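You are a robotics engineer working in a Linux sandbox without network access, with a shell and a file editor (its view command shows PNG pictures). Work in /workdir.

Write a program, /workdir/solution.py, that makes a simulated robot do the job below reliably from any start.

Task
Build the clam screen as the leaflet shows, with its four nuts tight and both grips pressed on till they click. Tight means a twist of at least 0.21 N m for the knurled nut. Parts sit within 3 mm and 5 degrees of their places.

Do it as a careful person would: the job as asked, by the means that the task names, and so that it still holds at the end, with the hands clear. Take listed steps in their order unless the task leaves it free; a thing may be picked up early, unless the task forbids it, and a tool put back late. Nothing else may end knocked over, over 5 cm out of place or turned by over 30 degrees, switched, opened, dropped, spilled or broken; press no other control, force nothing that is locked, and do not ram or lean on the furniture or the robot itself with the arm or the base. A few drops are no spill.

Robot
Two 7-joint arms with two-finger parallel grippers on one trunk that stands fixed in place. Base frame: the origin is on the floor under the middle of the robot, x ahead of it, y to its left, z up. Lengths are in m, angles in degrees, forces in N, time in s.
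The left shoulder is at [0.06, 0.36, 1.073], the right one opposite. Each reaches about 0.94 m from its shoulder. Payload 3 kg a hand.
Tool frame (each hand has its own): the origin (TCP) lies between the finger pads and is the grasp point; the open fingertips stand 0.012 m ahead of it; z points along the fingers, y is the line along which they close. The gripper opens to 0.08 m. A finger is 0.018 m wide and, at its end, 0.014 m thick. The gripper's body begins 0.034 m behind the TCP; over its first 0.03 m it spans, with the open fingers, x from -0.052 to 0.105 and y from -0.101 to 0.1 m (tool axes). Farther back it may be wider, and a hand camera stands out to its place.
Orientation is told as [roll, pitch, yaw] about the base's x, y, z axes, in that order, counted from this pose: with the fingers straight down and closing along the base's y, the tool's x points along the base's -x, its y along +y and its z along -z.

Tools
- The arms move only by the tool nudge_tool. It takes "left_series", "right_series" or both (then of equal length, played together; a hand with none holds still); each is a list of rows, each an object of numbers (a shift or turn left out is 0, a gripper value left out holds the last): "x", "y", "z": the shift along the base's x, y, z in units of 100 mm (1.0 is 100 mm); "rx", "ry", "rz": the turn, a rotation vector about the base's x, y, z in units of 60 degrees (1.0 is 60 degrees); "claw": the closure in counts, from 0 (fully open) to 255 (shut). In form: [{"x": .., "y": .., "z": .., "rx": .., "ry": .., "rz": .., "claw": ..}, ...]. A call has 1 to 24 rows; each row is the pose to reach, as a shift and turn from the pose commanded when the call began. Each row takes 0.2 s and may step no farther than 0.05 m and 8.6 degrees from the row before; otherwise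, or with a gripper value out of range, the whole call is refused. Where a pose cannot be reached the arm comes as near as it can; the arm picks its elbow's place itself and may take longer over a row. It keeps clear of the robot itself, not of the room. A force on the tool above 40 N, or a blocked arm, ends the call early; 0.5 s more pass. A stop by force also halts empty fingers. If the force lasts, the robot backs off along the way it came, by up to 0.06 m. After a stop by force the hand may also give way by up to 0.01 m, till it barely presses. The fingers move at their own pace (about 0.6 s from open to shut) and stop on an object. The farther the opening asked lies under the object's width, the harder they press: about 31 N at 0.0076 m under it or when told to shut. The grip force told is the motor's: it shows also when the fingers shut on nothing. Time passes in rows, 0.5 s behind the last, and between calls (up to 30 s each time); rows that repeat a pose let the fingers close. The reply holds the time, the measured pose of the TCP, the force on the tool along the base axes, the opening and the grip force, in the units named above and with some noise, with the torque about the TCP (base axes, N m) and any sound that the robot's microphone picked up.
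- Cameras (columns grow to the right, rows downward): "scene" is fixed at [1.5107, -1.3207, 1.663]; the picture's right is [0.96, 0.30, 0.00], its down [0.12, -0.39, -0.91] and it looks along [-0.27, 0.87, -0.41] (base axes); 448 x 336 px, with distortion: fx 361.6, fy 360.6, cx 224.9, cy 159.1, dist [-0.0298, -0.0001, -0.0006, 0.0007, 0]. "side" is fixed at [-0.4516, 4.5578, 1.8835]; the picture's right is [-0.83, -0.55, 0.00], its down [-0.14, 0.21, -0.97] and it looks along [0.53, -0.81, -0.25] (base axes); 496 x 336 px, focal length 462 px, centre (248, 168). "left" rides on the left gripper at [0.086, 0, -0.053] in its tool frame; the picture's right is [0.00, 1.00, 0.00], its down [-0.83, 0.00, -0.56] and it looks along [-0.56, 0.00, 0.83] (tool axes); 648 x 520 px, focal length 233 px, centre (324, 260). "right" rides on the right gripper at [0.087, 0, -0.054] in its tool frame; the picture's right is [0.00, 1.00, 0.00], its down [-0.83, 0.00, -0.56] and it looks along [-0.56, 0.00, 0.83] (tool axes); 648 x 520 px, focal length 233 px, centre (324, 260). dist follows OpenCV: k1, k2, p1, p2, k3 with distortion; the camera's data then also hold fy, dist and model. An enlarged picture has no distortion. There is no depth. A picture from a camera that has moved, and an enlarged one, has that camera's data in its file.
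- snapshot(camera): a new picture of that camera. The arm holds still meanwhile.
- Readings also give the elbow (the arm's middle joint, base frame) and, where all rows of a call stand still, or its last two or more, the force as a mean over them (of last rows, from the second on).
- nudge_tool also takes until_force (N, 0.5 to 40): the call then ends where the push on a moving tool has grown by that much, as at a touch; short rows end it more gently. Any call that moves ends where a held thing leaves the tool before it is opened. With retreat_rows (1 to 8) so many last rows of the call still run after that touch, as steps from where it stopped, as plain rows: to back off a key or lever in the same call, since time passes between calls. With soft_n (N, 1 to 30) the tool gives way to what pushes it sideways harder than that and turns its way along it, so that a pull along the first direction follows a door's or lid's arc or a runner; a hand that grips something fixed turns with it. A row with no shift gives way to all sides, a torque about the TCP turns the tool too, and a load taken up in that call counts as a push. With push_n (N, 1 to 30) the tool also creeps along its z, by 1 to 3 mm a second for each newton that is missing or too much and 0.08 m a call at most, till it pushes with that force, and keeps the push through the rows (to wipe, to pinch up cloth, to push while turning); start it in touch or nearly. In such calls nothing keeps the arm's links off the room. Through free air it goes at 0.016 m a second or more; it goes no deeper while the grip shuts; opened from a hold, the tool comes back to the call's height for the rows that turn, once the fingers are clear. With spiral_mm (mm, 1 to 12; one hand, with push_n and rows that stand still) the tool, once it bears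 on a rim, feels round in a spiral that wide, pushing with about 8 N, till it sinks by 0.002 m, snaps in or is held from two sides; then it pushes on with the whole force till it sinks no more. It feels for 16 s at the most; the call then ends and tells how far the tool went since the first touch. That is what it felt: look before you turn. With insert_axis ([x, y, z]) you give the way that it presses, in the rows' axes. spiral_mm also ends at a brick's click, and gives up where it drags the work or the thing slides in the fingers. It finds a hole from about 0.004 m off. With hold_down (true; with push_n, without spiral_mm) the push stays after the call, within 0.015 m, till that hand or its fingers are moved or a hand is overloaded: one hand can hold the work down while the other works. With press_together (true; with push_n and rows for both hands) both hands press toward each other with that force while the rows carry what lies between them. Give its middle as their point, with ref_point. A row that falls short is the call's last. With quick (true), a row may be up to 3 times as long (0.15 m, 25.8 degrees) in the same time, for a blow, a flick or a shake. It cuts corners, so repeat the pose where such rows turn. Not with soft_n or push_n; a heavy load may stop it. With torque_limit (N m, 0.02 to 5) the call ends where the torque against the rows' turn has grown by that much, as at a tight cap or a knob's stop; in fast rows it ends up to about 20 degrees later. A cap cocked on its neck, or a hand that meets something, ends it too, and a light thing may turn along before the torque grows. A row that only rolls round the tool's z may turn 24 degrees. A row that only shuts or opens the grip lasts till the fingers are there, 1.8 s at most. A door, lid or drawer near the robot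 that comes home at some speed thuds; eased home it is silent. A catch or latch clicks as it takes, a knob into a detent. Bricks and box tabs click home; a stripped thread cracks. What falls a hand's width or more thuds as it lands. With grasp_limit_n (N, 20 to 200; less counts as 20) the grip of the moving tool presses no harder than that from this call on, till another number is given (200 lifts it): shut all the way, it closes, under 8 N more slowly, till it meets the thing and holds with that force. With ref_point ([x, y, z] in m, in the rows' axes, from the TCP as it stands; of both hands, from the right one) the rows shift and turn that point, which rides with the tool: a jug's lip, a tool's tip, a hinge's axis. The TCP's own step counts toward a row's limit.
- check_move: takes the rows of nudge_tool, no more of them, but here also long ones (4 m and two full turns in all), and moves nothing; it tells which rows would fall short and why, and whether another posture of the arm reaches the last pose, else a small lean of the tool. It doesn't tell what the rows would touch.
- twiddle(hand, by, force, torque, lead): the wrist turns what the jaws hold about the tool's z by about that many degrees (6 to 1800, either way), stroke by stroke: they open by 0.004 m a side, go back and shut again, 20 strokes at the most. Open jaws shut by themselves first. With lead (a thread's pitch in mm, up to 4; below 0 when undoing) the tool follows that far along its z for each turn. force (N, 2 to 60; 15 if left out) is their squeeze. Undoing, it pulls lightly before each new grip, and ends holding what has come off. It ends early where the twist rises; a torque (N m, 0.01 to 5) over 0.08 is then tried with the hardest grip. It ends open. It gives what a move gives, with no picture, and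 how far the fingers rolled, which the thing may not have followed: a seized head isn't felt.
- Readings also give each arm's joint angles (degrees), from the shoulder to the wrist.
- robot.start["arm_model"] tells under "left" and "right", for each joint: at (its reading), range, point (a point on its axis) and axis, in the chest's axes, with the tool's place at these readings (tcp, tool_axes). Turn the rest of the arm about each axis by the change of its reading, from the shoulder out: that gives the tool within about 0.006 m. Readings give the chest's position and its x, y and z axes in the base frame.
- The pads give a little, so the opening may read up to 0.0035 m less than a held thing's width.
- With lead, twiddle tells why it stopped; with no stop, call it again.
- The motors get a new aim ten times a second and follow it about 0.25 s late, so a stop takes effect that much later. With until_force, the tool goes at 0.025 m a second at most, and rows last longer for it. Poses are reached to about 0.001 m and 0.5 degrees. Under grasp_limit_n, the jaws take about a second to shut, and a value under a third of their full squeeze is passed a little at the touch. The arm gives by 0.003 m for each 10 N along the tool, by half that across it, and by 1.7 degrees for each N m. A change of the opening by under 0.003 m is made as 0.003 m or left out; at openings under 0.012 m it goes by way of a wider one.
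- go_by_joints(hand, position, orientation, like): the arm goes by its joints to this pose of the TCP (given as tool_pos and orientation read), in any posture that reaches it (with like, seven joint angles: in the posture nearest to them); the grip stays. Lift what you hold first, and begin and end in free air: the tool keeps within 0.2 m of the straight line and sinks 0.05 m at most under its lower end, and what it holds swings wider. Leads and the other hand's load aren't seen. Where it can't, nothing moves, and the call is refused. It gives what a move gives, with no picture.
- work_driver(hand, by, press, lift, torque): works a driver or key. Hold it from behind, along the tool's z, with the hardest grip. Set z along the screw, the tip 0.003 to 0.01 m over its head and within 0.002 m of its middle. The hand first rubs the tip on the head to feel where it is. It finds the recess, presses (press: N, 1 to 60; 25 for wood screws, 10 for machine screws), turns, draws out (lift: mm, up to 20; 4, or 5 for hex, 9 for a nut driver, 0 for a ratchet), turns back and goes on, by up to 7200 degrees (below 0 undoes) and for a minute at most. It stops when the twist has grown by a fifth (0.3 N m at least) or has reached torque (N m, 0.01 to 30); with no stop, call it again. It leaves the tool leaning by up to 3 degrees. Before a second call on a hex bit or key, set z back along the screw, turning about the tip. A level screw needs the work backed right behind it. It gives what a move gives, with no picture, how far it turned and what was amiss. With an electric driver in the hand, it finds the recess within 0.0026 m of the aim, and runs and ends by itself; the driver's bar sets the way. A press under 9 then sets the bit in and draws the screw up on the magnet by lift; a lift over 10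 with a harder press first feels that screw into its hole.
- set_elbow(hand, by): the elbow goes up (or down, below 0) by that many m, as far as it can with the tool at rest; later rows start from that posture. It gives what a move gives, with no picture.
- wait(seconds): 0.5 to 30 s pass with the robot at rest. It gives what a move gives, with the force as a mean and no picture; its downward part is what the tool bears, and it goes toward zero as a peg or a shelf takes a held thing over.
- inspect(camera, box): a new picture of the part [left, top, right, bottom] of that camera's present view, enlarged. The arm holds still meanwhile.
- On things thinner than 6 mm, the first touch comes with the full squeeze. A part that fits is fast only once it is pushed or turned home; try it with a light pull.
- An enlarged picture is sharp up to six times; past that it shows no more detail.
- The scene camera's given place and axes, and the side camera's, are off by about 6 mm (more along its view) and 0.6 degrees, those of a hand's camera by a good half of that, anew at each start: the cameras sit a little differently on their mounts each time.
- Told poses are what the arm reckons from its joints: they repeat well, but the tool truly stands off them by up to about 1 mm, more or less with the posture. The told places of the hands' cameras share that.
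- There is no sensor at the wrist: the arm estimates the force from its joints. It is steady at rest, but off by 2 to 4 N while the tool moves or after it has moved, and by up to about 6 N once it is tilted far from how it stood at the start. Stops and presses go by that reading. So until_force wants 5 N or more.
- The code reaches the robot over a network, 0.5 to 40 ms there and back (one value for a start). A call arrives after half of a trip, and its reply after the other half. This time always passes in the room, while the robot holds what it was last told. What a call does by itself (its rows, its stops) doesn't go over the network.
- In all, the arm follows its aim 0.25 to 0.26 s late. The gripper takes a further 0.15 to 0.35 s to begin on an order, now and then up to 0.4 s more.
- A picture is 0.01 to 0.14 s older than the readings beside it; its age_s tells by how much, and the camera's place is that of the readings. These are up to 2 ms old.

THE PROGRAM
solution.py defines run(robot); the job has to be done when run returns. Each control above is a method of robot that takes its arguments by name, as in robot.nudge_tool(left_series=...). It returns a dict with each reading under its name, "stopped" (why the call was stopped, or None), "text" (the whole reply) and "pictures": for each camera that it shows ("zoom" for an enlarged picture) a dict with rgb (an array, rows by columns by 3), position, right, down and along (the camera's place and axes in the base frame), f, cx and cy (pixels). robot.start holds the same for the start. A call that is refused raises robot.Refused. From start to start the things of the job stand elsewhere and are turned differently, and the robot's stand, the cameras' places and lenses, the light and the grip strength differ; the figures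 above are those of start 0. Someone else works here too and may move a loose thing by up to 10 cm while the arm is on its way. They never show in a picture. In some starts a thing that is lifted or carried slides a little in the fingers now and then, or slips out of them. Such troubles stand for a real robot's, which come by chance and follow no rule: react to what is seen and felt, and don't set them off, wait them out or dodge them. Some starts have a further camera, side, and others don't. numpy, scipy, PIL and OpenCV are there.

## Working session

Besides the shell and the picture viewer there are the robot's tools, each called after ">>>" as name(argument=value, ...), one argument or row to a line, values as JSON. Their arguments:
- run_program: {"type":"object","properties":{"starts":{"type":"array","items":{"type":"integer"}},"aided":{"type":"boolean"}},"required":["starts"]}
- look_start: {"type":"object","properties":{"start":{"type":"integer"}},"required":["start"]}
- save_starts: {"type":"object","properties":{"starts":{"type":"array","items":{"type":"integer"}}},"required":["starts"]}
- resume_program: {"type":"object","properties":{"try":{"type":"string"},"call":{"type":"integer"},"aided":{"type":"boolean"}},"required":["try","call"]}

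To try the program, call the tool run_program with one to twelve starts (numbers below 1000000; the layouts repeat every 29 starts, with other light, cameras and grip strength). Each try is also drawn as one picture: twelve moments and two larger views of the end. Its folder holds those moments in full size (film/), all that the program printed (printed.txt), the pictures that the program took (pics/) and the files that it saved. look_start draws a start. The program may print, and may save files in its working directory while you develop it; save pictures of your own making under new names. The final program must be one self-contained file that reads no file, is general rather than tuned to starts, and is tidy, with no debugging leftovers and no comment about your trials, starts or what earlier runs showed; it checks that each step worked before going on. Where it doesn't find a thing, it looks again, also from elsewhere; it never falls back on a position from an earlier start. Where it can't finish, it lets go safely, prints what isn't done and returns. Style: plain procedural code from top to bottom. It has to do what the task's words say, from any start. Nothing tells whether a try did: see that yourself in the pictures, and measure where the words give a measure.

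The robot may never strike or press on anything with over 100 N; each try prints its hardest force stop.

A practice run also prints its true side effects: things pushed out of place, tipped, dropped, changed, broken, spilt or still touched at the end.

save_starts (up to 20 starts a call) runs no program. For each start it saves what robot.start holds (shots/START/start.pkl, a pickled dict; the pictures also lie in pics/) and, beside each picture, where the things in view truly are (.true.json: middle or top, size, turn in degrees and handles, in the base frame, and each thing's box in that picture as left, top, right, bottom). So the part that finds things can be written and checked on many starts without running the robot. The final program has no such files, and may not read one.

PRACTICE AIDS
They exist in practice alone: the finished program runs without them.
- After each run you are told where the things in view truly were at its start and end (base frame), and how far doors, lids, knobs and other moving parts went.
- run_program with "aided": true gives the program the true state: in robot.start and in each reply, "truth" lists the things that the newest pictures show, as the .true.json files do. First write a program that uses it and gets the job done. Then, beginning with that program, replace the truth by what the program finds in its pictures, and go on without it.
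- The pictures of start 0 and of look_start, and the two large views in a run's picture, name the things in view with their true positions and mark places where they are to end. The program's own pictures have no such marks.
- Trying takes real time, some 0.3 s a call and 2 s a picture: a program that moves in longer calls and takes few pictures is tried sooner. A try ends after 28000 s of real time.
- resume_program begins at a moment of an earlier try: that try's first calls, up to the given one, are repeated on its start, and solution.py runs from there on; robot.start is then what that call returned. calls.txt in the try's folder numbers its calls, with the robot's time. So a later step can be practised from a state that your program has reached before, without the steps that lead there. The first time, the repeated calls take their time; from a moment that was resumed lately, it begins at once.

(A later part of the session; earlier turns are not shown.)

```bash
cd /workdir && cat src/20_see.py src/30_chart.py src/40_fit.py
```

```text
# ---------------------------------------------------------------- cameras

EYE = np.array([0.0865, 0, -0.0535])
CAMERA = np.array([[0, -0.8267, -0.5627], [1, 0, 0], [0, -0.5627, 0.8267]])


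def mounted(view, error=None):
    """The view with its camera's pose: that of the tool, put right by the mount's shift and turn and by the arm's sag."""
    error = np.r_[S['mount'][view['hand']], S['sag'][view['hand']]] if error is None else error
    point, axes = view['told'][0] - UP * error[6], view['told'][1]
    return dict(view, tool=(point, axes), eye=point + axes @ (EYE + error[:3]), axes=axes @ CAMERA @ turn(error[3:6]), layers={})


def project(view, points):
    local = (points - view['eye']) @ view['axes']
    return local[..., :2] / np.maximum(local[..., 2:], 1e-3) * view['f'] + [view['cx'], view['cy']]


def on_plane(view, pixels, z):
    flat = (np.asarray(pixels, float) - [view['cx'], view['cy']]) / view['f']
    ray = np.concatenate([flat, np.ones_like(flat[..., :1])], -1) @ view['axes'].T
    return view['eye'] + ray * (z - view['eye'][2]) / np.minimum(ray[..., 2:], -1e-6)


def sample(view, image, points):
    pixels = (project(view, points) - 0.5).astype(np.float32)
    return cv2.remap(image, pixels[..., 0], pixels[..., 1], cv2.INTER_LINEAR, borderMode=cv2.BORDER_REPLICATE)


def look(hand):
    picture = act('snapshot', camera=hand)['pictures'][hand]
    told = reading(hand, 'tool_pos'), pose(hand)[1]
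    view = mounted(dict(picture, hand=hand, told=told, width=float(reading(hand, 'gripper_width'))))
    keep(view)  #D
    return view


def eye_pose(point, axes, distance, pixel=(324, 260)):
    """TCP pose that shows a point at the given pixel and distance."""
    ray = CAMERA @ unit(np.array([pixel[0] - 324, pixel[1] - 260, 233.]))
    return point - axes @ (EYE + ray * distance), axes


def hole_at(view, guess, span, radius=0.0037):
    """Middle of the dark hole within `span` of the guess, on the guess's level, or None."""
    ticks = np.arange(-span - 0.008, span + 0.0081, 0.00025)
    grid = guess + np.stack(np.broadcast_arrays(ticks[:, None], ticks[None], 0.), -1)
    image = view['rgb'].max(2).astype(np.float32)
    patch = sample(view, image, grid)
    reach = np.hypot(*np.mgrid[-28:29, -28:29]) * 0.00025
    core, rim = (cv2.filter2D(patch, -1, k / k.sum()) for k in
                 (reach < radius - 0.0003, (reach > radius + 0.0007) & (reach < 0.007)))
    depth = (1 - core / np.maximum(rim, 1))[32:-32, 32:-32]
    if depth.max() < 0.3:
        return None
    middle = grid[32:-32, 32:-32].reshape(-1, 3)[depth.argmax()]
    spokes = np.array([towards(a) for a in np.arange(32) * 11.25])
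    radii, each = np.arange(0.001, 0.0071, 0.0001), np.arange(32)
    terms = np.c_[spokes[:, :2], np.ones(32)]
    for _ in range(3):
        profile = sample(view, image, middle + spokes[:, None] * radii[:, None])
        level = (np.median(profile[:, -12:], axis=1) + np.percentile(profile[:, :15], 30)) / 2
        dark = profile < level[:, None]
        good = dark.any(1) & ~dark[:, -1]
        if good.sum() < 20:
            return None
        last = np.minimum(len(radii) - 1 - dark[:, ::-1].argmax(1), len(radii) - 2)
        rise = np.maximum(profile[each, last + 1] - profile[each, last], 1e-3)
        edge, weight = radii[last] + 0.0001 * (level - profile[each, last]) / rise, good * 1.
        for _ in range(4):
            circle = np.linalg.lstsq(terms * weight[:, None], edge * weight, rcond=None)[0]
            miss = edge - terms @ circle
            weight = good / np.sqrt(1 + (miss / 0.0002) ** 4)
        middle = middle + [circle[0], circle[1], 0]
    return middle if abs(circle[2] - radius + 0.0002) < 0.0009 and np.median(np.abs(miss)) < 0.0003 else None


# ---------------------------------------------------------------- colours and the chart of the table

CELL = 0.002
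GRID = np.stack(np.meshgrid(np.arange(0.44, 1.06, CELL), np.arange(-0.84, 0.76, CELL), [0.], indexing='ij'), -1)[:, :, 0]


def cell_of(points):
    index = np.rint((np.asarray(points)[..., :2] - GRID[0, 0, :2]) / CELL).astype(int)
    return np.clip(index[..., 0], 0, GRID.shape[0] - 1), np.clip(index[..., 1], 0, GRID.shape[1] - 1)


def raw_tones(rgb):
    red, green, blue = np.log(rgb.astype(np.float32) + 4).transpose(2, 0, 1)
    return np.stack([red - green, blue - (red + green) / 2, (red + green + blue) / 3], -1)


def learn_table(view):
    """Notes the table's own colour as this camera shows it."""
    tones = sample(view, raw_tones(view['rgb']), GRID[80:250:2, 170:-150:2] + UP * TABLE).reshape(-1, 3)
    usual = np.median(tones, 0)
    for _ in range(3):
        usual = np.median(tones[np.abs(tones - usual)[:, :2].max(1) < 0.06], 0)
    S['usual'][view['hand']] = usual


def in_sight(view, points):
    """Which points lie in the picture and aren't hidden by the hand or by the view's `hidden` shapes."""
    origin, axes = view['tool']
    free = np.zeros(view['rgb'].shape[:2], np.uint8)
    free[2:-2, 2:-2] = 1
    half = view['width'] / 2
    shapes = [[(x, sign * (half + y), z) for x in (-0.013, 0.013) for y, z in
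               ((-0.004, 0.017), (0.017, 0.017), (-0.004, -0.02), (0.034, -0.036), (0.004, -0.036))] for sign in (1, -1)]
    shapes.append([(x, y, z) for x in (-0.06, 0.033) for y in (-0.11, 0.11) for z in (-0.029, -0.05)])
    for shape in [origin + np.array(shape) @ axes.T for shape in shapes] + view.get('hidden', []):
        outline = project(view, shape)
        cv2.fillConvexPoly(free, cv2.convexHull(np.clip(outline, -2e4, 2e4).astype(np.int32)), 0)
    return (sample(view, free, points) > 0) & ((points - view['eye']) @ view['axes'][:, 2] > 0.01)


def ramp(value, low, high):
    return np.clip((value - low) / (high - low), 0, 1)


def paint(tone, name):
    """How much the tones look like a material, from 0 to 1."""
    red, cool, light = tone[..., 0], tone[..., 1], tone[..., 2]
    if name == 'red':
        return ramp(red, 0.45, 0.8)
    if name == 'blue':
        return ramp(cool - 0.5 * red, 0.45, 0.8)
    if name == 'brass':
        return ramp(-cool - 0.8 * np.maximum(red - 0.15, 0), 0.15, 0.4)
    plain = ramp(np.abs(red), 0.35, 0.2)
    if name == 'black':
        return ramp(-light, 0.6, 0.9) * plain * ramp(cool, -0.1, 0.0)
    if name == 'dark':
        return plain * (ramp(-light, 0.2, 1.4) + ramp(cool, -0.02, 0.25) * ramp(-light, 0.3, 0.6)) * 0.6
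    if name == 'steel':
        return ramp(cool, 0.02, 0.1) * ramp(cool - 0.5 * red, 0.65, 0.5) * plain * ramp(light, -1.0, -0.65)
    return ramp(np.hypot(red, cool), 0.09, 0.05) * ramp(light, -1.0, -0.7)


def chart(views, z, *materials):
    """Where the materials show on the level z, each cell taken mostly from the steepest view."""
    points = GRID + UP * z
    total, weights = 0, 1e-9
    for view in views:
        weight = in_sight(view, points) * unit(view['eye'] - points)[..., 2] ** 20
        total = total + sample(view, layer(view, materials), points) * weight
        weights = weights + weight
    return (total / weights).astype(np.float32)


def layer(view, materials):
    if materials not in view['layers']:
        tone = raw_tones(view['rgb']) - S['usual'][view['hand']]
        view['layers'][materials] = np.max([paint(tone, name) for name in materials], 0)
    return view['layers'][materials]


def table_top(views):
    """Distance of each cell from the table's rim, zero off the table."""
    labels, _ = ndimage.label(ndimage.binary_opening(chart(views, TABLE, 'table') > 0.5, iterations=3))
    large = np.isin(labels, 1 + np.flatnonzero(np.bincount(labels[:, 210:-190].ravel())[1:] > 3000))
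    hull = cv2.convexHull(cv2.findNonZero(large.astype(np.uint8)))
    return ndimage.distance_transform_edt(cv2.fillConvexPoly(np.zeros(large.shape, np.uint8), hull, 1)) * CELL


def matches(image, around, shape, radius, count, least, allowed):
    """Places (x, y, yaw, score) where `image` fills a shape and `around` leaves the zones round it empty.

    shape(along, across) gives the zones, the filled one first, from the distances to its middle.
    """
    size = int(radius / CELL) + 1
    x, y = np.mgrid[-size:size + 1, -size:size + 1] * CELL
    rows, columns = np.nonzero(image > 0.5)
    found = []
    if not len(rows):
        return found
    window = np.s_[max(0, rows.min() - size):rows.max() + size, max(0, columns.min() - size):columns.max() + size]
    best, angles = np.full(image[window].shape, -1.), np.zeros(image[window].shape)
    for yaw in np.arange(0, 180, 180 / size):
        cos, sin, _ = towards(yaw)
        zones = shape(np.abs(x * cos + y * sin), np.abs(y * cos - x * sin))
        means = [cv2.filter2D(source[window], -1, zone / zone.sum(), borderType=cv2.BORDER_CONSTANT)
                 for source, zone in zip((image, around, around), zones)]
        score = means[0] - np.max(means[1:], 0)
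        angles[score > best] = yaw
        best = np.maximum(best, score)
    best[~allowed[window]] = -1
    while len(found) < count and best.max() > least:
        cell = np.unravel_index(best.argmax(), best.shape)
        found.append((*GRID[window][cell][:2], angles[cell], best[cell]))
        along, across, _ = np.abs((GRID[window] - GRID[window][cell]) @ spin(angles[cell])).transpose(2, 0, 1)
        same_way = np.abs(wrap(angles - angles[cell], 180)) < 20
        best[shape(along / 1.6, across / 1.6)[0] & same_way | shape(along * 1.5, across)[0]] = -1
    return found


def oblong(length, width, gap, ends=False):
    def zones(along, across):
        along, across = along - length / 2, across - width / 2
        core, beyond = (along < 0) & (across < 0), np.maximum(along, across) < gap
        if ends:
            return core, beyond & (across > 0.002) & (along < 0), beyond & (along > 0.003) & (across < 0)
        return core, beyond & ~core
    return zones


def ring(along, across):
    off = np.abs(np.maximum(along - 0.138, across - 0.085))
    return off < 0.01, (off > 0.013) & (off < 0.025)


def disc(radius):
    size = int(radius / CELL)
    return (np.hypot(*np.mgrid[-size:size + 1, -size:size + 1]) * CELL <= radius).astype(np.uint8)


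# ---------------------------------------------------------------- fitting outlines

def make_part(kind, x, y, z, yaw):
    return dict(kind=kind, at=np.array([x, y, z]), axes=spin(yaw))


def make_frame(place, rise=0.):
    return make_part('frame', *place[:2], TABLE + 0.01 + rise, place[2])


def place_of(part):
    return np.r_[part['at'][:2], heading(part['axes'][:, 0])]


def placed(part, points):
    return part['at'] + np.asarray(points) @ part['axes'].T


def corners(part):
    return placed(part, (np.indices((2, 2, 2)).reshape(3, -1).T - 0.5) * SIZE[part['kind']])


def apart(one, other):
    """How far two places of a part differ, at its ends."""
    ends = np.array([[1, 0, 0], [-1, 0, 0]]) * SIZE[one['kind']][0] / 2 * (one['kind'] != 'nut')
    return np.linalg.norm(placed(one, ends) - placed(other, ends), axis=1).max()


def rim_of(kind):
    """Points on a part's outline: x, y, the outward direction, and the outline's lowest and highest z."""
    length, width, height = SIZE[kind]
    if kind == 'grip':
        return None
    if kind == 'nut':
        return np.array([[*towards(a)[:2] * 0.0135, *towards(a)[:2], -0.003, 0.009] for a in range(0, 360, 15)])
    if kind == 'frame':
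        rows = [(u, 0.085 + s * 0.0115, 0, s) for u in np.arange(0.008, 0.121, 0.016) for s in (1, -1)]
        rows += [(0.138 + s * 0.0115, v, s, 0) for v in np.arange(0.012, 0.065, 0.01) for s in (1, -1)]
        levels = 0.009, 0.009
    elif kind == 'bar':
        rows = [(u, 0.005, 0, 1) for u in np.arange(0.004, 0.07, 0.008)] + [(0.0955, 0.0007, 1, 0)]
        levels = 0.0024, 0.0024
    else:
        along = [0.0165 + 0.033 * i + 0.004 * k for i in range(3) for k in range(-2, 3)] + list(np.arange(0.108, 0.145, 0.005))
        rows = [(u, width / 2, 0, 1) for u in along] + [(length / 2, v, 1, 0) for v in (0.002, 0.007)]
        levels = -height / 2 + 0.002 * (kind == 'red'), height / 2
    return np.array([(a * x, b * y, a * nx, b * ny, *levels) for x, y, nx, ny in rows for a in (1, -1) for b in (1, -1)])


def strip_rims(kind):
    """A strip's outline with its two holes, for close views."""
    top = SIZE[kind][2] / 2
    holes = [(*(towards(a)[:2] * 0.0035 + (u, 0)), *-towards(a)[:2], top, top)
             for u in (-0.135, 0.135) for a in range(0, 360, 30)]
    return [(np.concatenate([rim_of(kind), holes]), (kind,))]


def flat_outline(rim, eye):
    """Points of a rim as they bound the part from the eye, with the outline's direction and the outward one."""
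    facing = ((eye[:2] - rim[:, :2]) * rim[:, 2:4]).sum(1) > 0
    outward = rim[:, 2:5] * [1, 1, 0]
    return np.c_[rim[:, :2], np.where(facing, rim[:, 4], rim[:, 5])], np.cross(UP, outward), outward


def grip_outline(eye):
    """The same for a grip, which is round."""
    axis, near = np.array([1., 0, 0]), unit(eye * [0, 1, 1])
    side = np.cross(axis, near)
    rows = []
    for u in np.arange(-0.024, 0.028, 0.004):
        radius = np.interp(u, (-0.026, -0.015, 0.003), (0.0125, 0.0125, 0.011))
        cos = min(radius / (eye @ near), 1)
        for outward in (near * cos + sign * side * math.sqrt(1 - cos ** 2) for sign in (1, -1)):
            rows.append((axis * u + outward * radius, axis, outward))
    for sign, circles in ((1, [(0.03, 0.011)]), (-1, [(-0.03, 0.0085), (-0.026, 0.0125)])):
        for offset in np.linspace(-0.006, 0.006, 5):
            points = [axis * u + side * offset + near * half * math.sqrt(radius ** 2 - offset ** 2)
                      for u, radius in circles for half in (1, -1)]
            point = max(points, key=lambda p: sign * unit(p - eye)[0])
            rows.append((point, unit(np.cross(axis, point)), axis * sign))
    return np.array(rows).transpose(1, 0, 2)


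def edge_marks(view, image, part, rim, span):
    """The picture's edges near the outline: outline points, edge points, normals of their sight planes, grain."""
    eye = (view['eye'] - part['at']) @ part['axes']
    local, tangent, outward = grip_outline(eye) if rim is None else flat_outline(rim, eye)
    points, tangent, outward = placed(part, local), tangent @ part['axes'].T, outward @ part['axes'].T
    normal = unit(np.cross(tangent, points - view['eye']))
    normal *= np.sign((normal * outward).sum(1))[:, None]
    grain = np.abs((points - view['eye']) @ view['axes'][:, 2]) / view['f']
    offsets = np.linspace(-1, 1, 61) * (span + 4 * grain[:, None])
    probes = points[:, None] + normal[:, None] * offsets[..., None]
    shift = (tangent * np.minimum(3 * grain, 0.002)[:, None])[:, None]
    profile = np.mean([sample(view, image, probes + shift * d) for d in np.linspace(-1, 1, 5)], 0)
    drop = ndimage.gaussian_filter1d(-np.gradient(profile, axis=1), 2, axis=1)
    best = (drop * (1 - 0.3 * np.linspace(-1, 1, 61) ** 2))[:, 5:-5].argmax(1) + 5
    near = np.abs(offsets - np.take_along_axis(offsets, best[:, None], 1)) < np.maximum(2.5 * grain, span / 5)[:, None]
    mass = np.maximum(drop, 0) * near
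    edge = (mass * offsets).sum(1) / (mass.sum(1) + 1e-6)
    visible = in_sight(view, probes[:, ::10]).all(1)
    return local[visible], (points + normal * edge[:, None])[visible], normal[visible], grain[visible], mass.sum(1)[visible]


def fit(views, part, span, slack=(0.0005, 0.2), rims=None, drift=0.02):
    """The part moved onto its outline in the views, with the share of the outline that was seen.

    `slack` tells how far its height (m) and its tilt (degrees) may be off, `drift` how far its place.
    """
    rims = rims or [(rim_of(part['kind']), (MATERIAL[part['kind']],))]
    layers = [(view, layer(view, materials), rim) for view in views for rim, materials in rims]
    doubt = np.array([drift, drift, slack[0], 1e-4, math.radians(slack[1]), 1e-4 if part['kind'] == 'nut' else 10 * drift, 2e-4])
    total = np.zeros(7)
    for reach in (span, span, span / 2, 0.0015, 0.0015):
        marks = [edge_marks(view, image, part, rim, reach) for view, image, rim in layers]
        local, edge, normal, grain, mass = (np.concatenate(column) for column in zip(*marks))
        if len(local) < 6:
            return dict(part, seen=0., miss=1.)
        gap = ((edge - placed(part, local)) * normal).sum(1)
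        normal = normal @ part['axes']
        terms = np.c_[normal, np.cross(local, normal), grain / 0.001]
        noise = 0.00015 + 0.4 * grain + 0.0003 * np.abs(normal[:, 2])
        trust = ramp(mass, 0.2, 0.5) / noise ** 2
        step = np.zeros(7)
        for scale in np.geomspace(reach + 0.001, 0.0003, 8):
            weight = trust / (1 + ((gap - terms @ step) / (scale + noise)) ** 2) ** 2
            matrix = terms.T @ (terms * weight[:, None]) + np.diag(doubt ** -2)
            step = np.linalg.solve(matrix, terms.T @ (gap * weight) - np.r_[total[:6], 0] / doubt ** 2)
        total += step
        part = dict(part, at=placed(part, step[:3]), axes=part['axes'] @ turn(step[3:6]))
    miss = np.abs(gap - terms @ step) / noise
    return dict(part, seen=float(np.mean((miss < 2) & (mass > 0.3))), miss=float(np.mean(np.minimum(miss, 2) ** 2)))
```

```bash
cd /workdir && cat src/50_find.py
```

```text
# ---------------------------------------------------------------- finding the parts

def find_nuts(views, on_table):
    brass = chart(views, 0.731, 'brass')
    spots = matches(brass, brass, lambda a, b: (np.hypot(a, b) < 0.012, np.abs(np.hypot(a, b) - 0.021) < 0.003),
                    0.025, 12, 0.35, on_table)
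    spots = [spot for i, spot in enumerate(spots) if all(math.dist(spot[:2], other[:2]) > 0.02 for other in spots[:i])]
    return [fit(views, make_part('nut', x, y, 0.729, 0), 0.006, (0.003, 0.1)) for x, y, _, _ in spots]


def nut_shape(tilt):
    """A nut's disc and collar, each as the points of its two rims, about the nut's middle."""
    circle = np.array([towards(a) for a in range(0, 360, 20)])
    pieces = [np.r_[circle * radius + UP * low, circle * radius + UP * high]
              for radius, low, high in ((0.0135, -0.003, 0.009), (0.0065, -0.009, -0.003))]
    return np.array(pieces) @ turn([0, math.radians(tilt), 0]).T


def rest_height(kind, tipped=0):
    """How high the middle of a small part lies over the table; a nut may be tipped back by some degrees."""
    return -nut_shape(TILT[kind] - tipped)[..., 2].min() if kind in TILT else SIZE[kind][2] / 2


def brass_marks(view, plane):
    """1 where the view shows brass at the points, -1 where it doesn't, and between where another part may cover it."""
    brass, cover = (sample(view, layer(view, materials), plane) for materials in (('brass',), ('steel', 'blue', 'red')))
    cover *= S['top'][cell_of(on_plane(view, project(view, plane), TABLE))] > 0
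    return brass - (1 - brass) * (1 - 0.7 * cover)


def fit_lie(views, nut, span):
    """Of the ways in which a nut can lie, on the table or on other things, the one that best fills its silhouettes."""
    ticks = np.arange(-span - 0.03, span + 0.0301, 0.001)
    lies = [(kind, nut['axes'] @ spin(yaw)) for kind in TILT for yaw in (range(0, 360, 8) if TILT[kind] % 180 else (0,))]
    shapes = {kind: nut_shape(TILT[kind]) for kind in TILT}
    found = []
    for level in TABLE + np.array([0, 0.012, 0.02, 0.028, 0.038, 0.045]):
        plane = at_height(nut['at'], level + 0.01) + np.stack(np.broadcast_arrays(ticks[:, None], ticks[None], 0.), -1)
        weights = [(in_sight(view, plane) / (view['eye'][2] - level - 0.01) ** 2).astype(np.float32) for view in views]
        brass = [brass_marks(view, plane) * weight for view, weight in zip(views, weights)]
        for kind, axes in lies[int(level > TABLE):]:
            part = dict(kind=kind, at=at_height(nut['at'], level - shapes[kind][..., 2].min()), axes=axes)
            masks = np.zeros((len(views), 61, 61), np.float32)
            for view, mask in zip(views, masks):
                for piece in on_plane(view, project(view, placed(part, shapes[kind])), level + 0.01) - nut['at']:
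                    cv2.fillConvexPoly(mask, cv2.convexHull(np.rint(piece[:, 1::-1] * 16000 + 480).astype(np.int32)), 1, shift=4)
            score = sum(cv2.matchTemplate(image, mask, cv2.TM_CCORR) for image, mask in zip(brass, masks))
            i, j = np.unravel_index(score.argmax(), score.shape)
            area = sum((weight[i:i + 61, j:j + 61] * mask).sum() for weight, mask in zip(weights, masks))
            part.update(at=at_height(plane[i + 30, j + 30], part['at'][2]), seen=float(score.max() / (area + 1)))
            found.append((score.max() * (1 - 0.025 * (kind != 'nut') - 0.03 * (level > TABLE)), part))
    best = max(f[0] for f in found)  #D
    note('lie', {k: '%.3f' % (max(f[0] for f in found if f[1]['kind'] == k) / best) for k in TILT})  #D
    return max(found, key=lambda entry: entry[0])[1]


def fit_grip(views, grip, span):
    """Fits a grip both ways round and keeps the better one."""
    both = [fit(views, dict(grip, axes=grip['axes'] @ spin(yaw)), span, (0.0005, 0.5)) for yaw in (0, 180)]
    both[0]['other'], both[1]['other'] = both[1]['miss'], both[0]['miss']  #D
    return min(both, key=lambda part: part['miss'])


def find_grips(views, on_table):
    black = chart(views, 0.732, 'black') * np.where(on_table, 1, 0.5).astype(np.float32)
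    taken = np.maximum(black, chart(views, 0.74, 'red', 'blue') * on_table)
    spots = matches(black, taken, oblong(0.058, 0.02, 0.012, True), 0.048, 4, 0.45, on_table)
    return [dict(fit_grip(views, make_part('grip', x, y, 0.732, yaw), 0.005), score=score) for x, y, yaw, score in spots]


def misfit(views, strip):
    """Share of a notched strip's silhouette in which the views disagree with it."""
    edges = np.r_[-0.148, [0.033 * i + d for i in range(-3, 4) for d in (-0.005, 0.005)], 0.148]
    boxes = [[(u, v, z) for u in ends for v in (-0.011, 0.011) for z in (-0.008, 0 if i % 2 else 0.008)]
             for i, ends in enumerate(zip(edges, edges[1:]))]
    boxes = placed(strip, np.array(boxes) @ turn([math.pi / 2 * (strip['kind'] == 'tipped'), 0, 0]))
    probes = placed(strip, lattice((-0.12, 0.12), (-0.025, 0.025), (0, 0), step=0.0007))[None, ::3]
    wrong, count = 0, 1
    for view in views:
        shape = np.zeros(view['rgb'].shape[:2], np.uint8)
        for box in np.clip(project(view, boxes) - 0.5, -2e3, 2e3):
            cv2.fillConvexPoly(shape, cv2.convexHull(np.rint(box * 16).astype(np.int32)), 1, shift=4)
        inner, outer = (sample(view, f(shape, None), probes) > 0 for f in (cv2.erode, cv2.dilate))
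        blue, visible = sample(view, layer(view, ('blue',)), probes) > 0.5, in_sight(view, probes)
        wrong += (visible & np.where(blue, ~outer, inner)).sum()
        count += (visible & outer).sum()
    return wrong / count


def fit_notched(views, strip, span):
    """Fits a notched strip upright and on either side, and keeps the best."""
    fits = [fit(views, dict(strip, kind=kind, axes=strip['axes'] @ spin(yaw)), span, (0.02, 5))
            for kind, yaw in (('blue', 0), ('tipped', 0), ('tipped', 180))]
    note('lie', ['%.3f %.2f' % (misfit(views, part), part['seen']) for part in fits])  #D
    return min(fits, key=lambda part: misfit(views, part) + 0.003 * (part['kind'] == 'tipped'))


def notches_up(views, strip):
    """Whether the dark notches show along the top of a strip that lies flat."""
    probes = placed(strip, [[(0.033 * i + d, 0, 0.008) for d in np.linspace(-0.012, 0.012, 25)] for i in range(-3, 4)])
    shades = [np.log(sample(view, view['rgb'][..., 2], probes)[in_sight(view, probes).all(1)] + 4.) for view in views]
    depths = [np.median(np.median(shade, 1) - np.percentile(shade, 10, axis=1)) for shade in shades if len(shade) > 1]
    return max(depths, default=1) > 0.08


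def find_strips(views, on_table, kind):
    image = chart(views, 0.738, kind) * on_table
    spots = matches(image, image, oblong(0.296, 0.018, 0.012), 0.162, 2, 0.4, on_table)
    strips = [fit(views, make_part(kind, x, y, 0.736, yaw), 0.012, (0.02, 5)) for x, y, yaw, _ in spots]
    return [fit_notched(views, strip, 0.005) for strip in strips] if kind == 'blue' else strips


def fit_bar(views, bar):
    """Fits a bar from afar, at the height of its rack unless it clearly lies otherwise."""
    free, racked = fit(views, bar, 0.008, (0.02, 5)), fit(views, bar, 0.008)
    return racked if free['at'][2] > 0.73 and racked['seen'] > 0.75 * free['seen'] else free


def find_bars(views, on_table):
    steel = chart(views, 0.738, 'steel') * (1 - cv2.dilate(chart(views, 0.738, 'blue'), disc(0.008)))
    thin = steel - cv2.morphologyEx(steel, cv2.MORPH_OPEN, disc(0.009))
    inland = on_table & (ndimage.minimum_filter(S['top'], (1, 15)) > 0.013)
    spots = matches(thin, thin, oblong(0.19, 0.008, 0.008), 0.105, 9, 0.42, inland)
    return [dict(fit_bar(views, make_part('bar', x, y, 0.738, yaw)), score=score) for x, y, yaw, score in spots]


def built(*kinds):
    """The seats that hold their part."""
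    return [seat for seat in S['seats'] if seat['filled'] and seat['kind'] in (kinds or NEEDED)]


def loose(*kinds):
    return [part for part in S['loose'] if part['kind'] in kinds]


def frame_rims():
    """Outline of the frame, with the topmost strip in place of a long side that is covered."""
    rim = rim_of('frame')
    rims = []
    for v in (-0.085, 0.085):
        for seat in [seat for seat in built('blue', 'red') if seat['at'][1] * v > 0][-1:]:
            rims.append((rim_of(seat['kind']) + [0, v, 0, 0, seat['at'][2], seat['at'][2]], (seat['kind'],)))
            rim = rim[(rim[:, 3] == 0) | (rim[:, 1] * v < 0)]
    return rims + [(rim, ('steel',))]


def find_frame(views):
    image = chart(views, 0.74, 'steel', 'blue', 'red')
    for x, y, yaw, _ in matches(image, image, ring, 0.2, 1, 0.3, S['top'] > 0.03):
        before = heading(S['frame']['axes'][:, 0]) if 'frame' in S else 90
        frame = fit(views, make_frame((x, y, before + wrap(yaw - before, 180))), 0.008, rims=frame_rims())
        if frame['seen'] > 0.4:
            return frame
    raise Trouble('the frame is not in sight')


def on_frame(seat, frame=None):
    frame = frame or S['frame']
    return dict(seat, at=placed(frame, seat['at']), axes=frame['axes'] @ seat['axes'])


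def footprint(part, margin):
    local = np.abs((GRID - at_height(part['at'], 0)) @ spin(heading(part['axes'][:, 0])))
    return (local[..., 0] < SIZE[part['kind']][0] / 2 + margin) & (local[..., 1] < SIZE[part['kind']][1] / 2 + margin)


def is_seated(views, seat):
    """Whether the views show a part in its seat; a nut or grip that is out of their sight counts as it did before."""
    goal = on_frame(seat)
    if seat['kind'] in ('nut', 'grip'):
        rise, radius, material = (0.007, 0.009, 'brass') if seat['kind'] == 'nut' else (0.02, 0.005, 'black')
        probes = goal['at'] + UP * rise + np.array([[towards(a) * radius for a in range(0, 360, 30)]])
        shares = [sample(view, layer(view, (material,)), probes).mean() for view in views if in_sight(view, probes).all()]
        note('seated', seat['kind'], np.round(shares, 2))  #D
        return bool(min(shares) > 0.6) if shares else seat['filled']
    found = fit(views, goal, 0.005, (0.001, 0.5))
    aside = np.abs((corners(found) - corners(goal)) @ goal['axes'][:, 1]).max()
    note('seated', seat['kind'], len(views), '%.2f %.1f' % (found['seen'], aside * 1000))  #D
    return found['seen'] > 0.35 and aside < 0.005


def resting(part):
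    """The part, raised where it would reach into the table."""
    return dict(part, at=at_height(part['at'], max(part['at'][2], TABLE + SIZE[part['kind']][2] / 2 - 0.0005)))


def next_seat():
    return next((seat for seat in S['seats'] if not (seat['filled'] and seat['fast'])), None)


def without(views, seats):
    return [dict(view, hidden=[corners(on_frame(seat)) for seat in seats]) for view in views]


def find_loose(views, kind):
    on_table = S['top'] > 0
    if kind == 'bar':
        return find_bars(without(views, built('bar')), on_table & (np.min([reach_from(hand, GRID) for hand in SIDE], 0) < 0.92))
    if kind == 'nut':
        views = without(views, built('nut'))
        nuts = [fit_lie(views, nut, 0.02) for nut in find_nuts(views, on_table | on_table.any(1)[:, None])]
        return [dict(nut, score=on_table[cell_of(nut['at'])]) for nut in nuts]
    if kind == 'grip':
        return find_grips(without(views, built()), on_table)
    return find_strips(without(views, built(kind)), on_table, kind)


def take_stock(views):
    """Finds the frame, the loose parts and what else stands on the table."""
    S['frame'] = find_frame(views)
    seat = next_seat()
    if seat:
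        seat['filled'] = is_seated(views, seat)
    S['loose'] = []
    for kind in NEEDED:
        missing = NEEDED[kind] - len(built(kind))
        kept = []
        for part in sorted(find_loose(views, kind) if missing else [], key=lambda part: -part['seen'] - part.get('score', 0)):
            if part['seen'] > 0.35 and all(np.linalg.norm(part['at'] - other['at']) > 0.012 for other in kept):
                kept.append(resting(part))
        S['loose'] += kept[:missing]
    views = without(views, built())
    racks = chart(views, 0.73, 'black') * (S['top'] > 0.006) > 0.5
    for part in [S['frame']] + loose('grip'):
        racks &= ~footprint(part, 0.006)
    bare = chart(views, TABLE, 'table', 'red', 'blue', 'black')
    behind = (GRID[..., 0] > 0.85) & (S['top'] > 0).any(0)
    tall = cv2.morphologyEx(((bare < 0.5) & behind).astype(np.uint8), cv2.MORPH_OPEN, disc(0.025)) > 0
    S['ground'] = np.where(tall & ~footprint(S['frame'], 0.01), 0.95, np.where(ndimage.binary_opening(racks), 0.732, TABLE))
    note('stock', brief(S['frame']), ''.join(part['kind'][:2] + ' ' for part in S['loose']), [errors(part) for part in S['loose']])  #D
```

```bash
cd /workdir && cat src/60_plan.py
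```

```text
# ---------------------------------------------------------------- room for the hands

def lattice(*spans, step):
    return np.stack(np.meshgrid(*[np.linspace(a, b, 1 + math.ceil((b - a) / step)) for a, b in spans]), -1).reshape(-1, 3)


def stamp(top, points):
    np.maximum.at(top, cell_of(points), points[:, 2])


def solid(part):
    points = lattice(*[(-size / 2, size / 2) for size in SIZE[part['kind']]], step=0.0016)
    if part['kind'] == 'nut':
        points = points[np.hypot(points[:, 0], points[:, 1]) < 0.0141]
    if part['kind'] == 'bar':
        points = points[np.hypot(points[:, 1], points[:, 2]) < 0.0061]
    if part['kind'] == 'frame':
        points = points[(np.abs(points[:, 0]) > 0.126) | (np.abs(points[:, 1]) > 0.073)]
        points = np.concatenate([points] + [lattice((u - r, u + r), (v - r, v + r), (z, z), step=0.0016)
                                            for u, v, r, z in STUDS + PEGS])
    return placed(part, points)


def heights(parts):
    top = S['ground'].copy()
    for part in parts:
        stamp(top, solid(part))
    return top


def things(but=None):
    return [part for part in S['loose'] if part is not but] + [S['frame']] + [on_frame(seat) for seat in built()]


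def finger_points(width):
    return np.array([(x, sign * (width / 2 + t * thickness), z) for x in (-0.009, -0.003, 0.003, 0.009) for sign in (1, -1)
                     for z, thickness in ((0.012, 0.014), (0.002, 0.015), (-0.008, 0.018), (-0.02, 0.024), (-0.03, 0.028))
                     for t in (0, 0.25, 0.5, 0.75, 1)])


BODY = np.concatenate([
    lattice((-0.021, 0.021), (-0.101, 0.101), (-0.034, -0.034), step=0.008),
    lattice((-0.032, 0.032), (-0.103, 0.103), (-0.055, -0.055), step=0.008),
    lattice((0.08, 0.095), (-0.017, 0.017), (-0.048, -0.048), step=0.008),
    lattice((0.035, 0.105), (-0.017, 0.017), (-0.062, -0.062), step=0.008),
    lattice((0.113, 0.113), (-0.017, 0.017), (-0.09, -0.076), step=0.008),
    lattice((-0.052, -0.03), (-0.03, 0.03), (-0.09, -0.043), step=0.008),
    [(*towards(a)[:2] * radius, z) for a in range(0, 360, 10)
     for radius, z in ((0.048, -0.11), (0.06, -0.15), (0.09, -0.2), (0.08, -0.25))]])


def room(top, poses, width):
    """Height by which the hand clears everything in each pose, less the margins wanted."""
    points, axes = np.array([p for p, _ in poses]), np.array([r for _, r in poses])
    least = []
    for shape, spread, margin in ((finger_points(width), 3, 0.0012), (BODY, 7, 0.005)):
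        hand = points[:, None] + shape @ axes.transpose(0, 2, 1)
        least.append((hand[..., 2] - ndimage.maximum_filter(top, spread)[cell_of(hand)]).min(1) - margin)
    return np.minimum(*least)


def strain(hand, poses, top, width):
    """Cost of each pose: infinite where the hand doesn't fit or reach, small where it does with ease and hasn't failed."""
    cost = np.full(len(poses), np.inf)
    free = np.flatnonzero(room(top, poses, width) > 0)
    if len(free):
        slack = postures(hand, [poses[i] for i in free])[1]
        cost[free] = np.where(slack > 1, (np.maximum(25 - slack, 0) / 12) ** 2 + ramp(slack, 60, 0) / 4, np.inf)
    points, axes = np.array([p for p, _ in poses]), np.array([r for _, r in poses])
    for _, point, tried in [entry for entry in S['tried'] if entry[0] == hand]:
        cost += 2 * ramp(np.linalg.norm(points - point, axis=1), 0.016, 0.006) * ramp(angle_between(axes, tried), 40, 0)
    return cost


def reach_from(hand, points):
    return np.hypot(points[..., 0] - 0.06, points[..., 1] - 0.36 * SIDE[hand])


# ---------------------------------------------------------------- where the frame goes

def frame_points(places, local):
    """World points of the frame's local points, for each place (x, y, yaw)."""
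    cos, sin = np.cos(np.radians(places[..., 2:])), np.sin(np.radians(places[..., 2:]))
    u, v = np.asarray(local).T[:2]
    return np.stack([places[..., :1] + cos * u - sin * v, places[..., 1:2] + sin * u + cos * v], -1)


def stretch(places):
    """The longest reach that building on the frame asks of an arm there."""
    studs = frame_points(places, STUDS)
    strips = reach_from('left', frame_points(places, [(u, v) for v in (-0.085, 0.085) for u in (-0.06, 0.06)]))
    bars = reach_from('right', frame_points(places, [(-0.099, 0), (0.099, 0)])) - 0.03
    return np.max([np.minimum(reach_from('left', studs), reach_from('right', studs)).max(-1),
                   strips.reshape(-1, 2, 2).min(-1).max(-1), bars.max(-1)], 0)


def movable(part):
    return part['kind'] in ('grip', *TILT) and not part.get('stuck')


def plan_slide():
    """The best straight slide of the frame: its places along the way, or None if none helps."""
    start = place_of(S['frame'])
    fixed = heights([part for part in S['loose'] if not movable(part)]) > TABLE + 0.001
    gap = ndimage.distance_transform_edt(~fixed) * CELL
    outline = lattice((-0.15, 0.15), (-0.097, 0.097), (0, 0), step=0.008)
    outline = outline[(np.abs(outline[:, 0]) > 0.149) | (np.abs(outline[:, 1]) > 0.096)]
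    places = np.stack(np.meshgrid(np.arange(0.58, 0.9, 0.005), np.arange(-0.25, 0.2, 0.01), start[2] + np.arange(-100, 101, 2.5)),
                      -1).reshape(-1, 3)
    places = places[stretch(places) < min(stretch(start[None])[0] - 0.005, 0.83)]
    cells = cell_of(frame_points(places, outline))
    clear, inland = gap[cells].min(1), S['top'][cells].min(1)
    cost = (np.maximum(stretch(places), 0.745) + 0.02 * np.hypot(*(places - start)[:, :2].T)
            + 0.00005 * np.abs(places[:, 2] - start[2])
            + 0.3 * np.maximum(0.025 - clear, 0) + 0.3 * np.maximum(0.012 - inland, 0))
    for part in filter(movable, S['loose']):
        cost += 0.002 * (np.linalg.norm(frame_points(places, outline[::3]) - part['at'][:2], axis=-1).min(1) < 0.04)
    cost[(clear < 0.008) | (inland <= 0)] = np.inf
    tight = min(gap[cell_of(frame_points(start, outline))].min() - 0.002, 0.008)
    for i in np.argsort(cost)[:np.isfinite(cost).sum()]:
        way = np.linspace(start, places[i], 25)
        if gap[cell_of(frame_points(way, outline))].min() >= tight:
            return way
    return None


def hand_cloud(point, axes):
    arm = [(0, 0, -z) for z in (0.2, 0.25, 0.3)]
    return point + np.concatenate([BODY[::5], arm]) @ axes.T


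def plan_drag(first, last):
    """Poses at which the two hands take a post each, and hold it at the end, to slide the frame between two places."""
    frames = [make_frame(place) for place in (first, last)]
    tops = [heights(S['loose'] + [frame] + [on_frame(seat, frame) for seat in built()]) for frame in frames]
    options = {}
    for hand in SIDE:
        options[hand] = []
        for u, v, _, tip in STUDS + PEGS:
            ends = [placed(frame, (u, v, tip - (0.008 if built() or not v else 0.018))) for frame in frames]
            ahead = bearing(hand, ends[0])
            grips = [(tool(ahead + side * SIDE[hand], pitch), abs(pitch) / 100)
                     for side in range(0, 241, 30) for pitch in (-20, 0, 15, 30, 42)]
            cost = np.array([extra for _, extra in grips])
            for end, top in zip(ends, tops):
                near = np.linalg.norm(GRID[..., :2] - end[:2], axis=-1) < 0.009
                cost += strain(hand, [(end, axes) for axes, _ in grips], np.where(near, TABLE, top), 0.024)
            options[hand] += [(c, ends, axes) for c, (axes, _) in zip(cost, grips) if np.isfinite(c)]
    pairs = [(left[0] + right[0] + 10 * max(0.27 - np.linalg.norm(left[1][0] - right[1][0]), 0), left[1:], right[1:])
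             for left in options['left'] for right in options['right']
             if np.linalg.norm(left[1][0] - right[1][0]) > 0.15 and all(left[1][i][1] > right[1][i][1] + 0.1 for i in (0, 1))]
    for _, left, right in sorted(pairs, key=lambda pair: pair[0]):
        if all(cdist(hand_cloud(left[0][i], left[1]), hand_cloud(right[0][i], right[1])).min() > 0.07 for i in (0, 1)):
            return dict(left=left, right=right)
    return None


# ---------------------------------------------------------------- how to hold a part

def make_hold(kind, along, side, pitch, roll, tip, opening, cost):
    """A way to hold a part, as its place in the tool's frame.

    The fingertips stand `tip` above its middle and `along` towards the camera's side.
    A round part may be taken with the hand turned about it; `level` gives its axes with that turn taken out.
    """
    axes = tool(side, pitch, roll)
    rise = tip + 0.012 * math.cos(math.radians(pitch)) + 0.009 * abs(math.sin(math.radians(pitch)))
    tcp = along * towards(side) - rise * tool(side, 0, roll)[:, 2]
    square = {'nut': side, 'upturned': 180 * (pitch > 0)}.get(kind, side - wrap(side, 90))
    width = SIZE[kind][int(square % 180 != 90)]
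    return dict(kind=kind, at=-axes.T @ tcp, axes=axes.T, level=tool(square, pitch).T, tcp=tcp, width=width,
                opening=width + opening, cost=cost + (0.014 - opening) * 100)


def levelled(hold):
    return dict(hold, axes=hold['level'])


def nut_holds(kind):
    """Rows for moving a nut: held low or, on top of other things, high, and one on edge also with the hand rolled."""
    rows = []
    for tip, cost in ((0.0025 - rest_height(kind), 0), (0.001 if kind == 'nut' else -0.003, 4)):
        for along in (-0.004, 0, 0.004):
            if kind == 'nut':
                rows += [(along, side, pitch, 0, tip, cost + abs(pitch) / 60 + abs(along) * 250)
                         for side in range(0, 360, 10) for pitch in (-15, 0, 20, 35, 45)]
            elif kind == 'upturned':
                rows += [(along, side, pitch, 0, tip, cost + 3 * (-30 < pitch < 48) + abs(along) * 250)
                         for side in range(0, 360, 10) for pitch in (-30, -15, 0, 20, 35, 48)]
            else:
                turns = [(askew, 0) for askew in range(-24, 25, 8)]
                turns += [(0, roll) for roll in (-35, -25, -15, 15, 25, 35) if kind == 'on edge' and cost]
                rows += [(along + 0.006 * towards(side)[0], side + askew, pitch, roll, tip,
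                          cost + 3 * ((side, pitch) not in ((0, -30), (180, 48))) + abs(askew + roll) / 8 + abs(along) * 500)
                         for side in range(0, 360, 90 if kind == 'on edge' else 180) for askew, roll in turns
                         for pitch in (-30, -15, 0, 20, 35, 48) if not (roll and side % 180)]
    return rows


def holds_for(kind, building):
    """The ways to hold a part for building it in, or for only moving it."""
    if kind == 'nut' and building:
        rows = [(0, side, 0, 0, -0.0065, 0) for side in range(0, 360, 15)]
    elif kind in TILT:
        rows = nut_holds(kind)
    elif kind == 'grip' and building:
        rows = [(0.011, 180, pitch, roll, -0.009, abs(pitch + 25) / 10 + abs(roll) / 10)
                for pitch in (-30, -25, -18) for roll in (-12, 0, 12)]
    elif kind == 'grip':
        rows = [(along, side, pitch, roll, -0.008, abs(pitch) / 60 + abs(roll) / 20 + abs(along) * 60)
                for along in (-0.019, -0.01, 0, 0.01, 0.019) for side in (0, 180) for pitch in (-20, 0, 20, 35, 45)
                for roll in (-18, 0, 18)]
        rows += [(along, side, pitch, 0, -0.008, 1 + abs(pitch) / 60 + abs(along) * 250)
                 for along in (-0.008, -0.004, 0, 0.004, 0.008) for side in (90, 270) for pitch in (-20, 0, 20, 35, 45)]
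    elif kind == 'tipped':
        rows = [(along, side, pitch, 0, tip, abs(pitch) / 25 + abs(along) * 20 + tip * 100) for side in (0, 180)
                for along in (-0.115, -0.0825, -0.05, -0.0165, 0.0165, 0.05, 0.0825, 0.115)
                for pitch in (-8, 0, 8) for tip in (0.004, 0.006)]
    elif kind == 'bar':
        rows = [(along, side, pitch, roll, tip, abs(pitch) / 20 + abs(roll) / 15 + cost + (tip + 0.006) * 200)
                for along, cost in ((-0.045, 6), (-0.015, 0.9), (0, 0.3), (0.008, 0), (0.02, 0.5), (0.045, 5))
                for side in (0, 180) for pitch in (-12, 0, 15)
                for roll in (-23, -18, -10, 0, 10, 18, 23) for tip in (-0.006, -0.004)]
    else:
        tips = (-0.006, -0.004, 0.003) if kind == 'blue' else (-0.003, -0.001)
        rows = [(along, side, pitch, 0, tip, abs(pitch) / 25 + cost + (tip - tips[0]) * 1000) for side in (0, 180)
                for along, cost in ((0.144, 12), (0.135, 10), (0.12, 8), (0.1, 3), (0.0825, 0.8), (0.066, 0.3), (0.05, 0),
                                    (0.0165, 2), (-0.0165, 3), (-0.05, 4), (-0.0825, 9), (-0.115, 13))
                for pitch in (-22, -15, -8, 0, 10, 20, 30, 40) for tip in tips]
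    return [make_hold(kind, *row[:5], opening, row[5]) for row in rows for opening in (0.014, 0.007)]


def tool_pose(part, hold):
    axes = part['axes'] @ hold['axes'].T
    return part['at'] - axes @ hold['at'], axes


def carried(hand):
    point, axes = pose(hand)
    return dict(S['hold'][hand], at=point + axes @ S['hold'][hand]['at'], axes=axes @ S['hold'][hand]['axes'])


def ways_to_take(hand, part, building):
    """The holds with which the hand gets at the part where it lies, each with its whole cost, best first."""
    top = heights(things(but=part))
    holds = holds_for(part['kind'], building)
    ways = []
    for opening in set(hold['opening'] for hold in holds):
        some = [hold for hold in holds if hold['opening'] == opening]
        poses = [tool_pose(part, hold) for hold in some]
        cost = strain(hand, poses, top, opening) + 3 * reach_from(hand, part['at'])
        ways += [dict(hold, cost=hold['cost'] + c) for hold, c in zip(some, cost) if np.isfinite(c)]
    return sorted(ways, key=lambda hold: hold['cost'])


def best_way(hand, holds, goals, top):
    """The cheapest (cost, hold, goal) that sets a part down at one of the goals."""
    pairs = [(hold, goal) for hold in holds for goal in goals]
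    if not pairs:
        return np.inf, None, None
    poses = [tool_pose(dict(goal, at=goal['at'] + UP * 0.003), levelled(hold)) for hold, goal in pairs]
    cost = strain(hand, poses, top, holds[0]['width'] + 0.006) + [hold['cost'] + goal.get('cost', 0) for hold, goal in pairs]
    return cost.min(), *pairs[cost.argmin()]


def free_spots(part, mover, user, top, keep_out):
    """Places to which one arm can move a small part, handy for the arm that will take it next, each with its cost."""
    radius = max(SIZE[part['kind']]) / 2
    gap = ndimage.distance_transform_edt(~((top > TABLE + 0.001) | keep_out | footprint(part, 0))) * CELL - radius
    inland = S['top'] - radius - 0.03 * (part['kind'] in FALLEN)
    reach = reach_from(user, GRID)
    cost = (100 * np.maximum(0.035 - gap, 0) + 50 * np.maximum(0.03 - inland, 0) + 30 * np.maximum(reach - 0.72, 0)
            + 10 * np.maximum(0.56 - reach, 0) + 2 * np.linalg.norm(GRID[..., :2] - part['at'][:2], axis=-1))
    cost[(gap < 0.008) | (inland < 0.008) | (reach > 0.78) | (reach_from(mover, GRID) > 0.85)] = np.inf
    spots = []
    while len(spots) < 14 and np.isfinite(cost.min()):
        cell = np.unravel_index(cost.argmin(), cost.shape)
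        spots.append((GRID[cell], cost[cell]))
        cost[np.linalg.norm(GRID - GRID[cell], axis=-1) < 0.05] = np.inf
    return spots


def shift_goals(part, mover, user, top, keep_out):
    """Poses in which to set a small part down, each with its cost and with how the part will lie `after` that.

    A fallen nut is best tipped back as far as a hand can lean: an upturned one then stands on edge, any other upright.
    """
    kind = part['kind']
    if kind == 'grip':
        turns = [(yaw, 0, min(abs(yaw), 100) / 50) for yaw in (0, 30, -30, 60, -60, 90, -90, 135, -135, 180)]
    else:
        turns = [(yaw, tipped, 0 if tipped else 8) for yaw in range(0, 360, 45) for tipped in {0, min(TILT[kind], 78)}]
    goals = []
    for spot, cost in free_spots(part, mover, user, top, keep_out):
        for yaw, tipped, extra in turns:
            lie = kind if not tipped else 'on edge' if kind == 'upturned' else 'nut'
            after = make_part(lie, *spot[:2], TABLE + rest_height(lie), bearing(user, spot) + yaw)
            goals.append(dict(kind=kind, at=at_height(spot, TABLE + rest_height(kind, tipped)), after=after, cost=cost + extra,
                              axes=after['axes'] @ turn([0, -math.radians(tipped), 0])))
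    for lie in {goal['after']['kind'] for goal in goals} & {'grip', 'on edge'}:
        some = [goal for goal in goals if goal['after']['kind'] == lie]
        hold = min(holds_for(lie, True), key=lambda hold: hold['cost'])
        poses = [tool_pose(goal['after'], hold) for goal in some]
        for goal, cost in zip(some, strain(user, poses, ndimage.maximum_filter(top, 5), hold['opening'])):
            goal['cost'] += min(cost, 5)
    return goals
```

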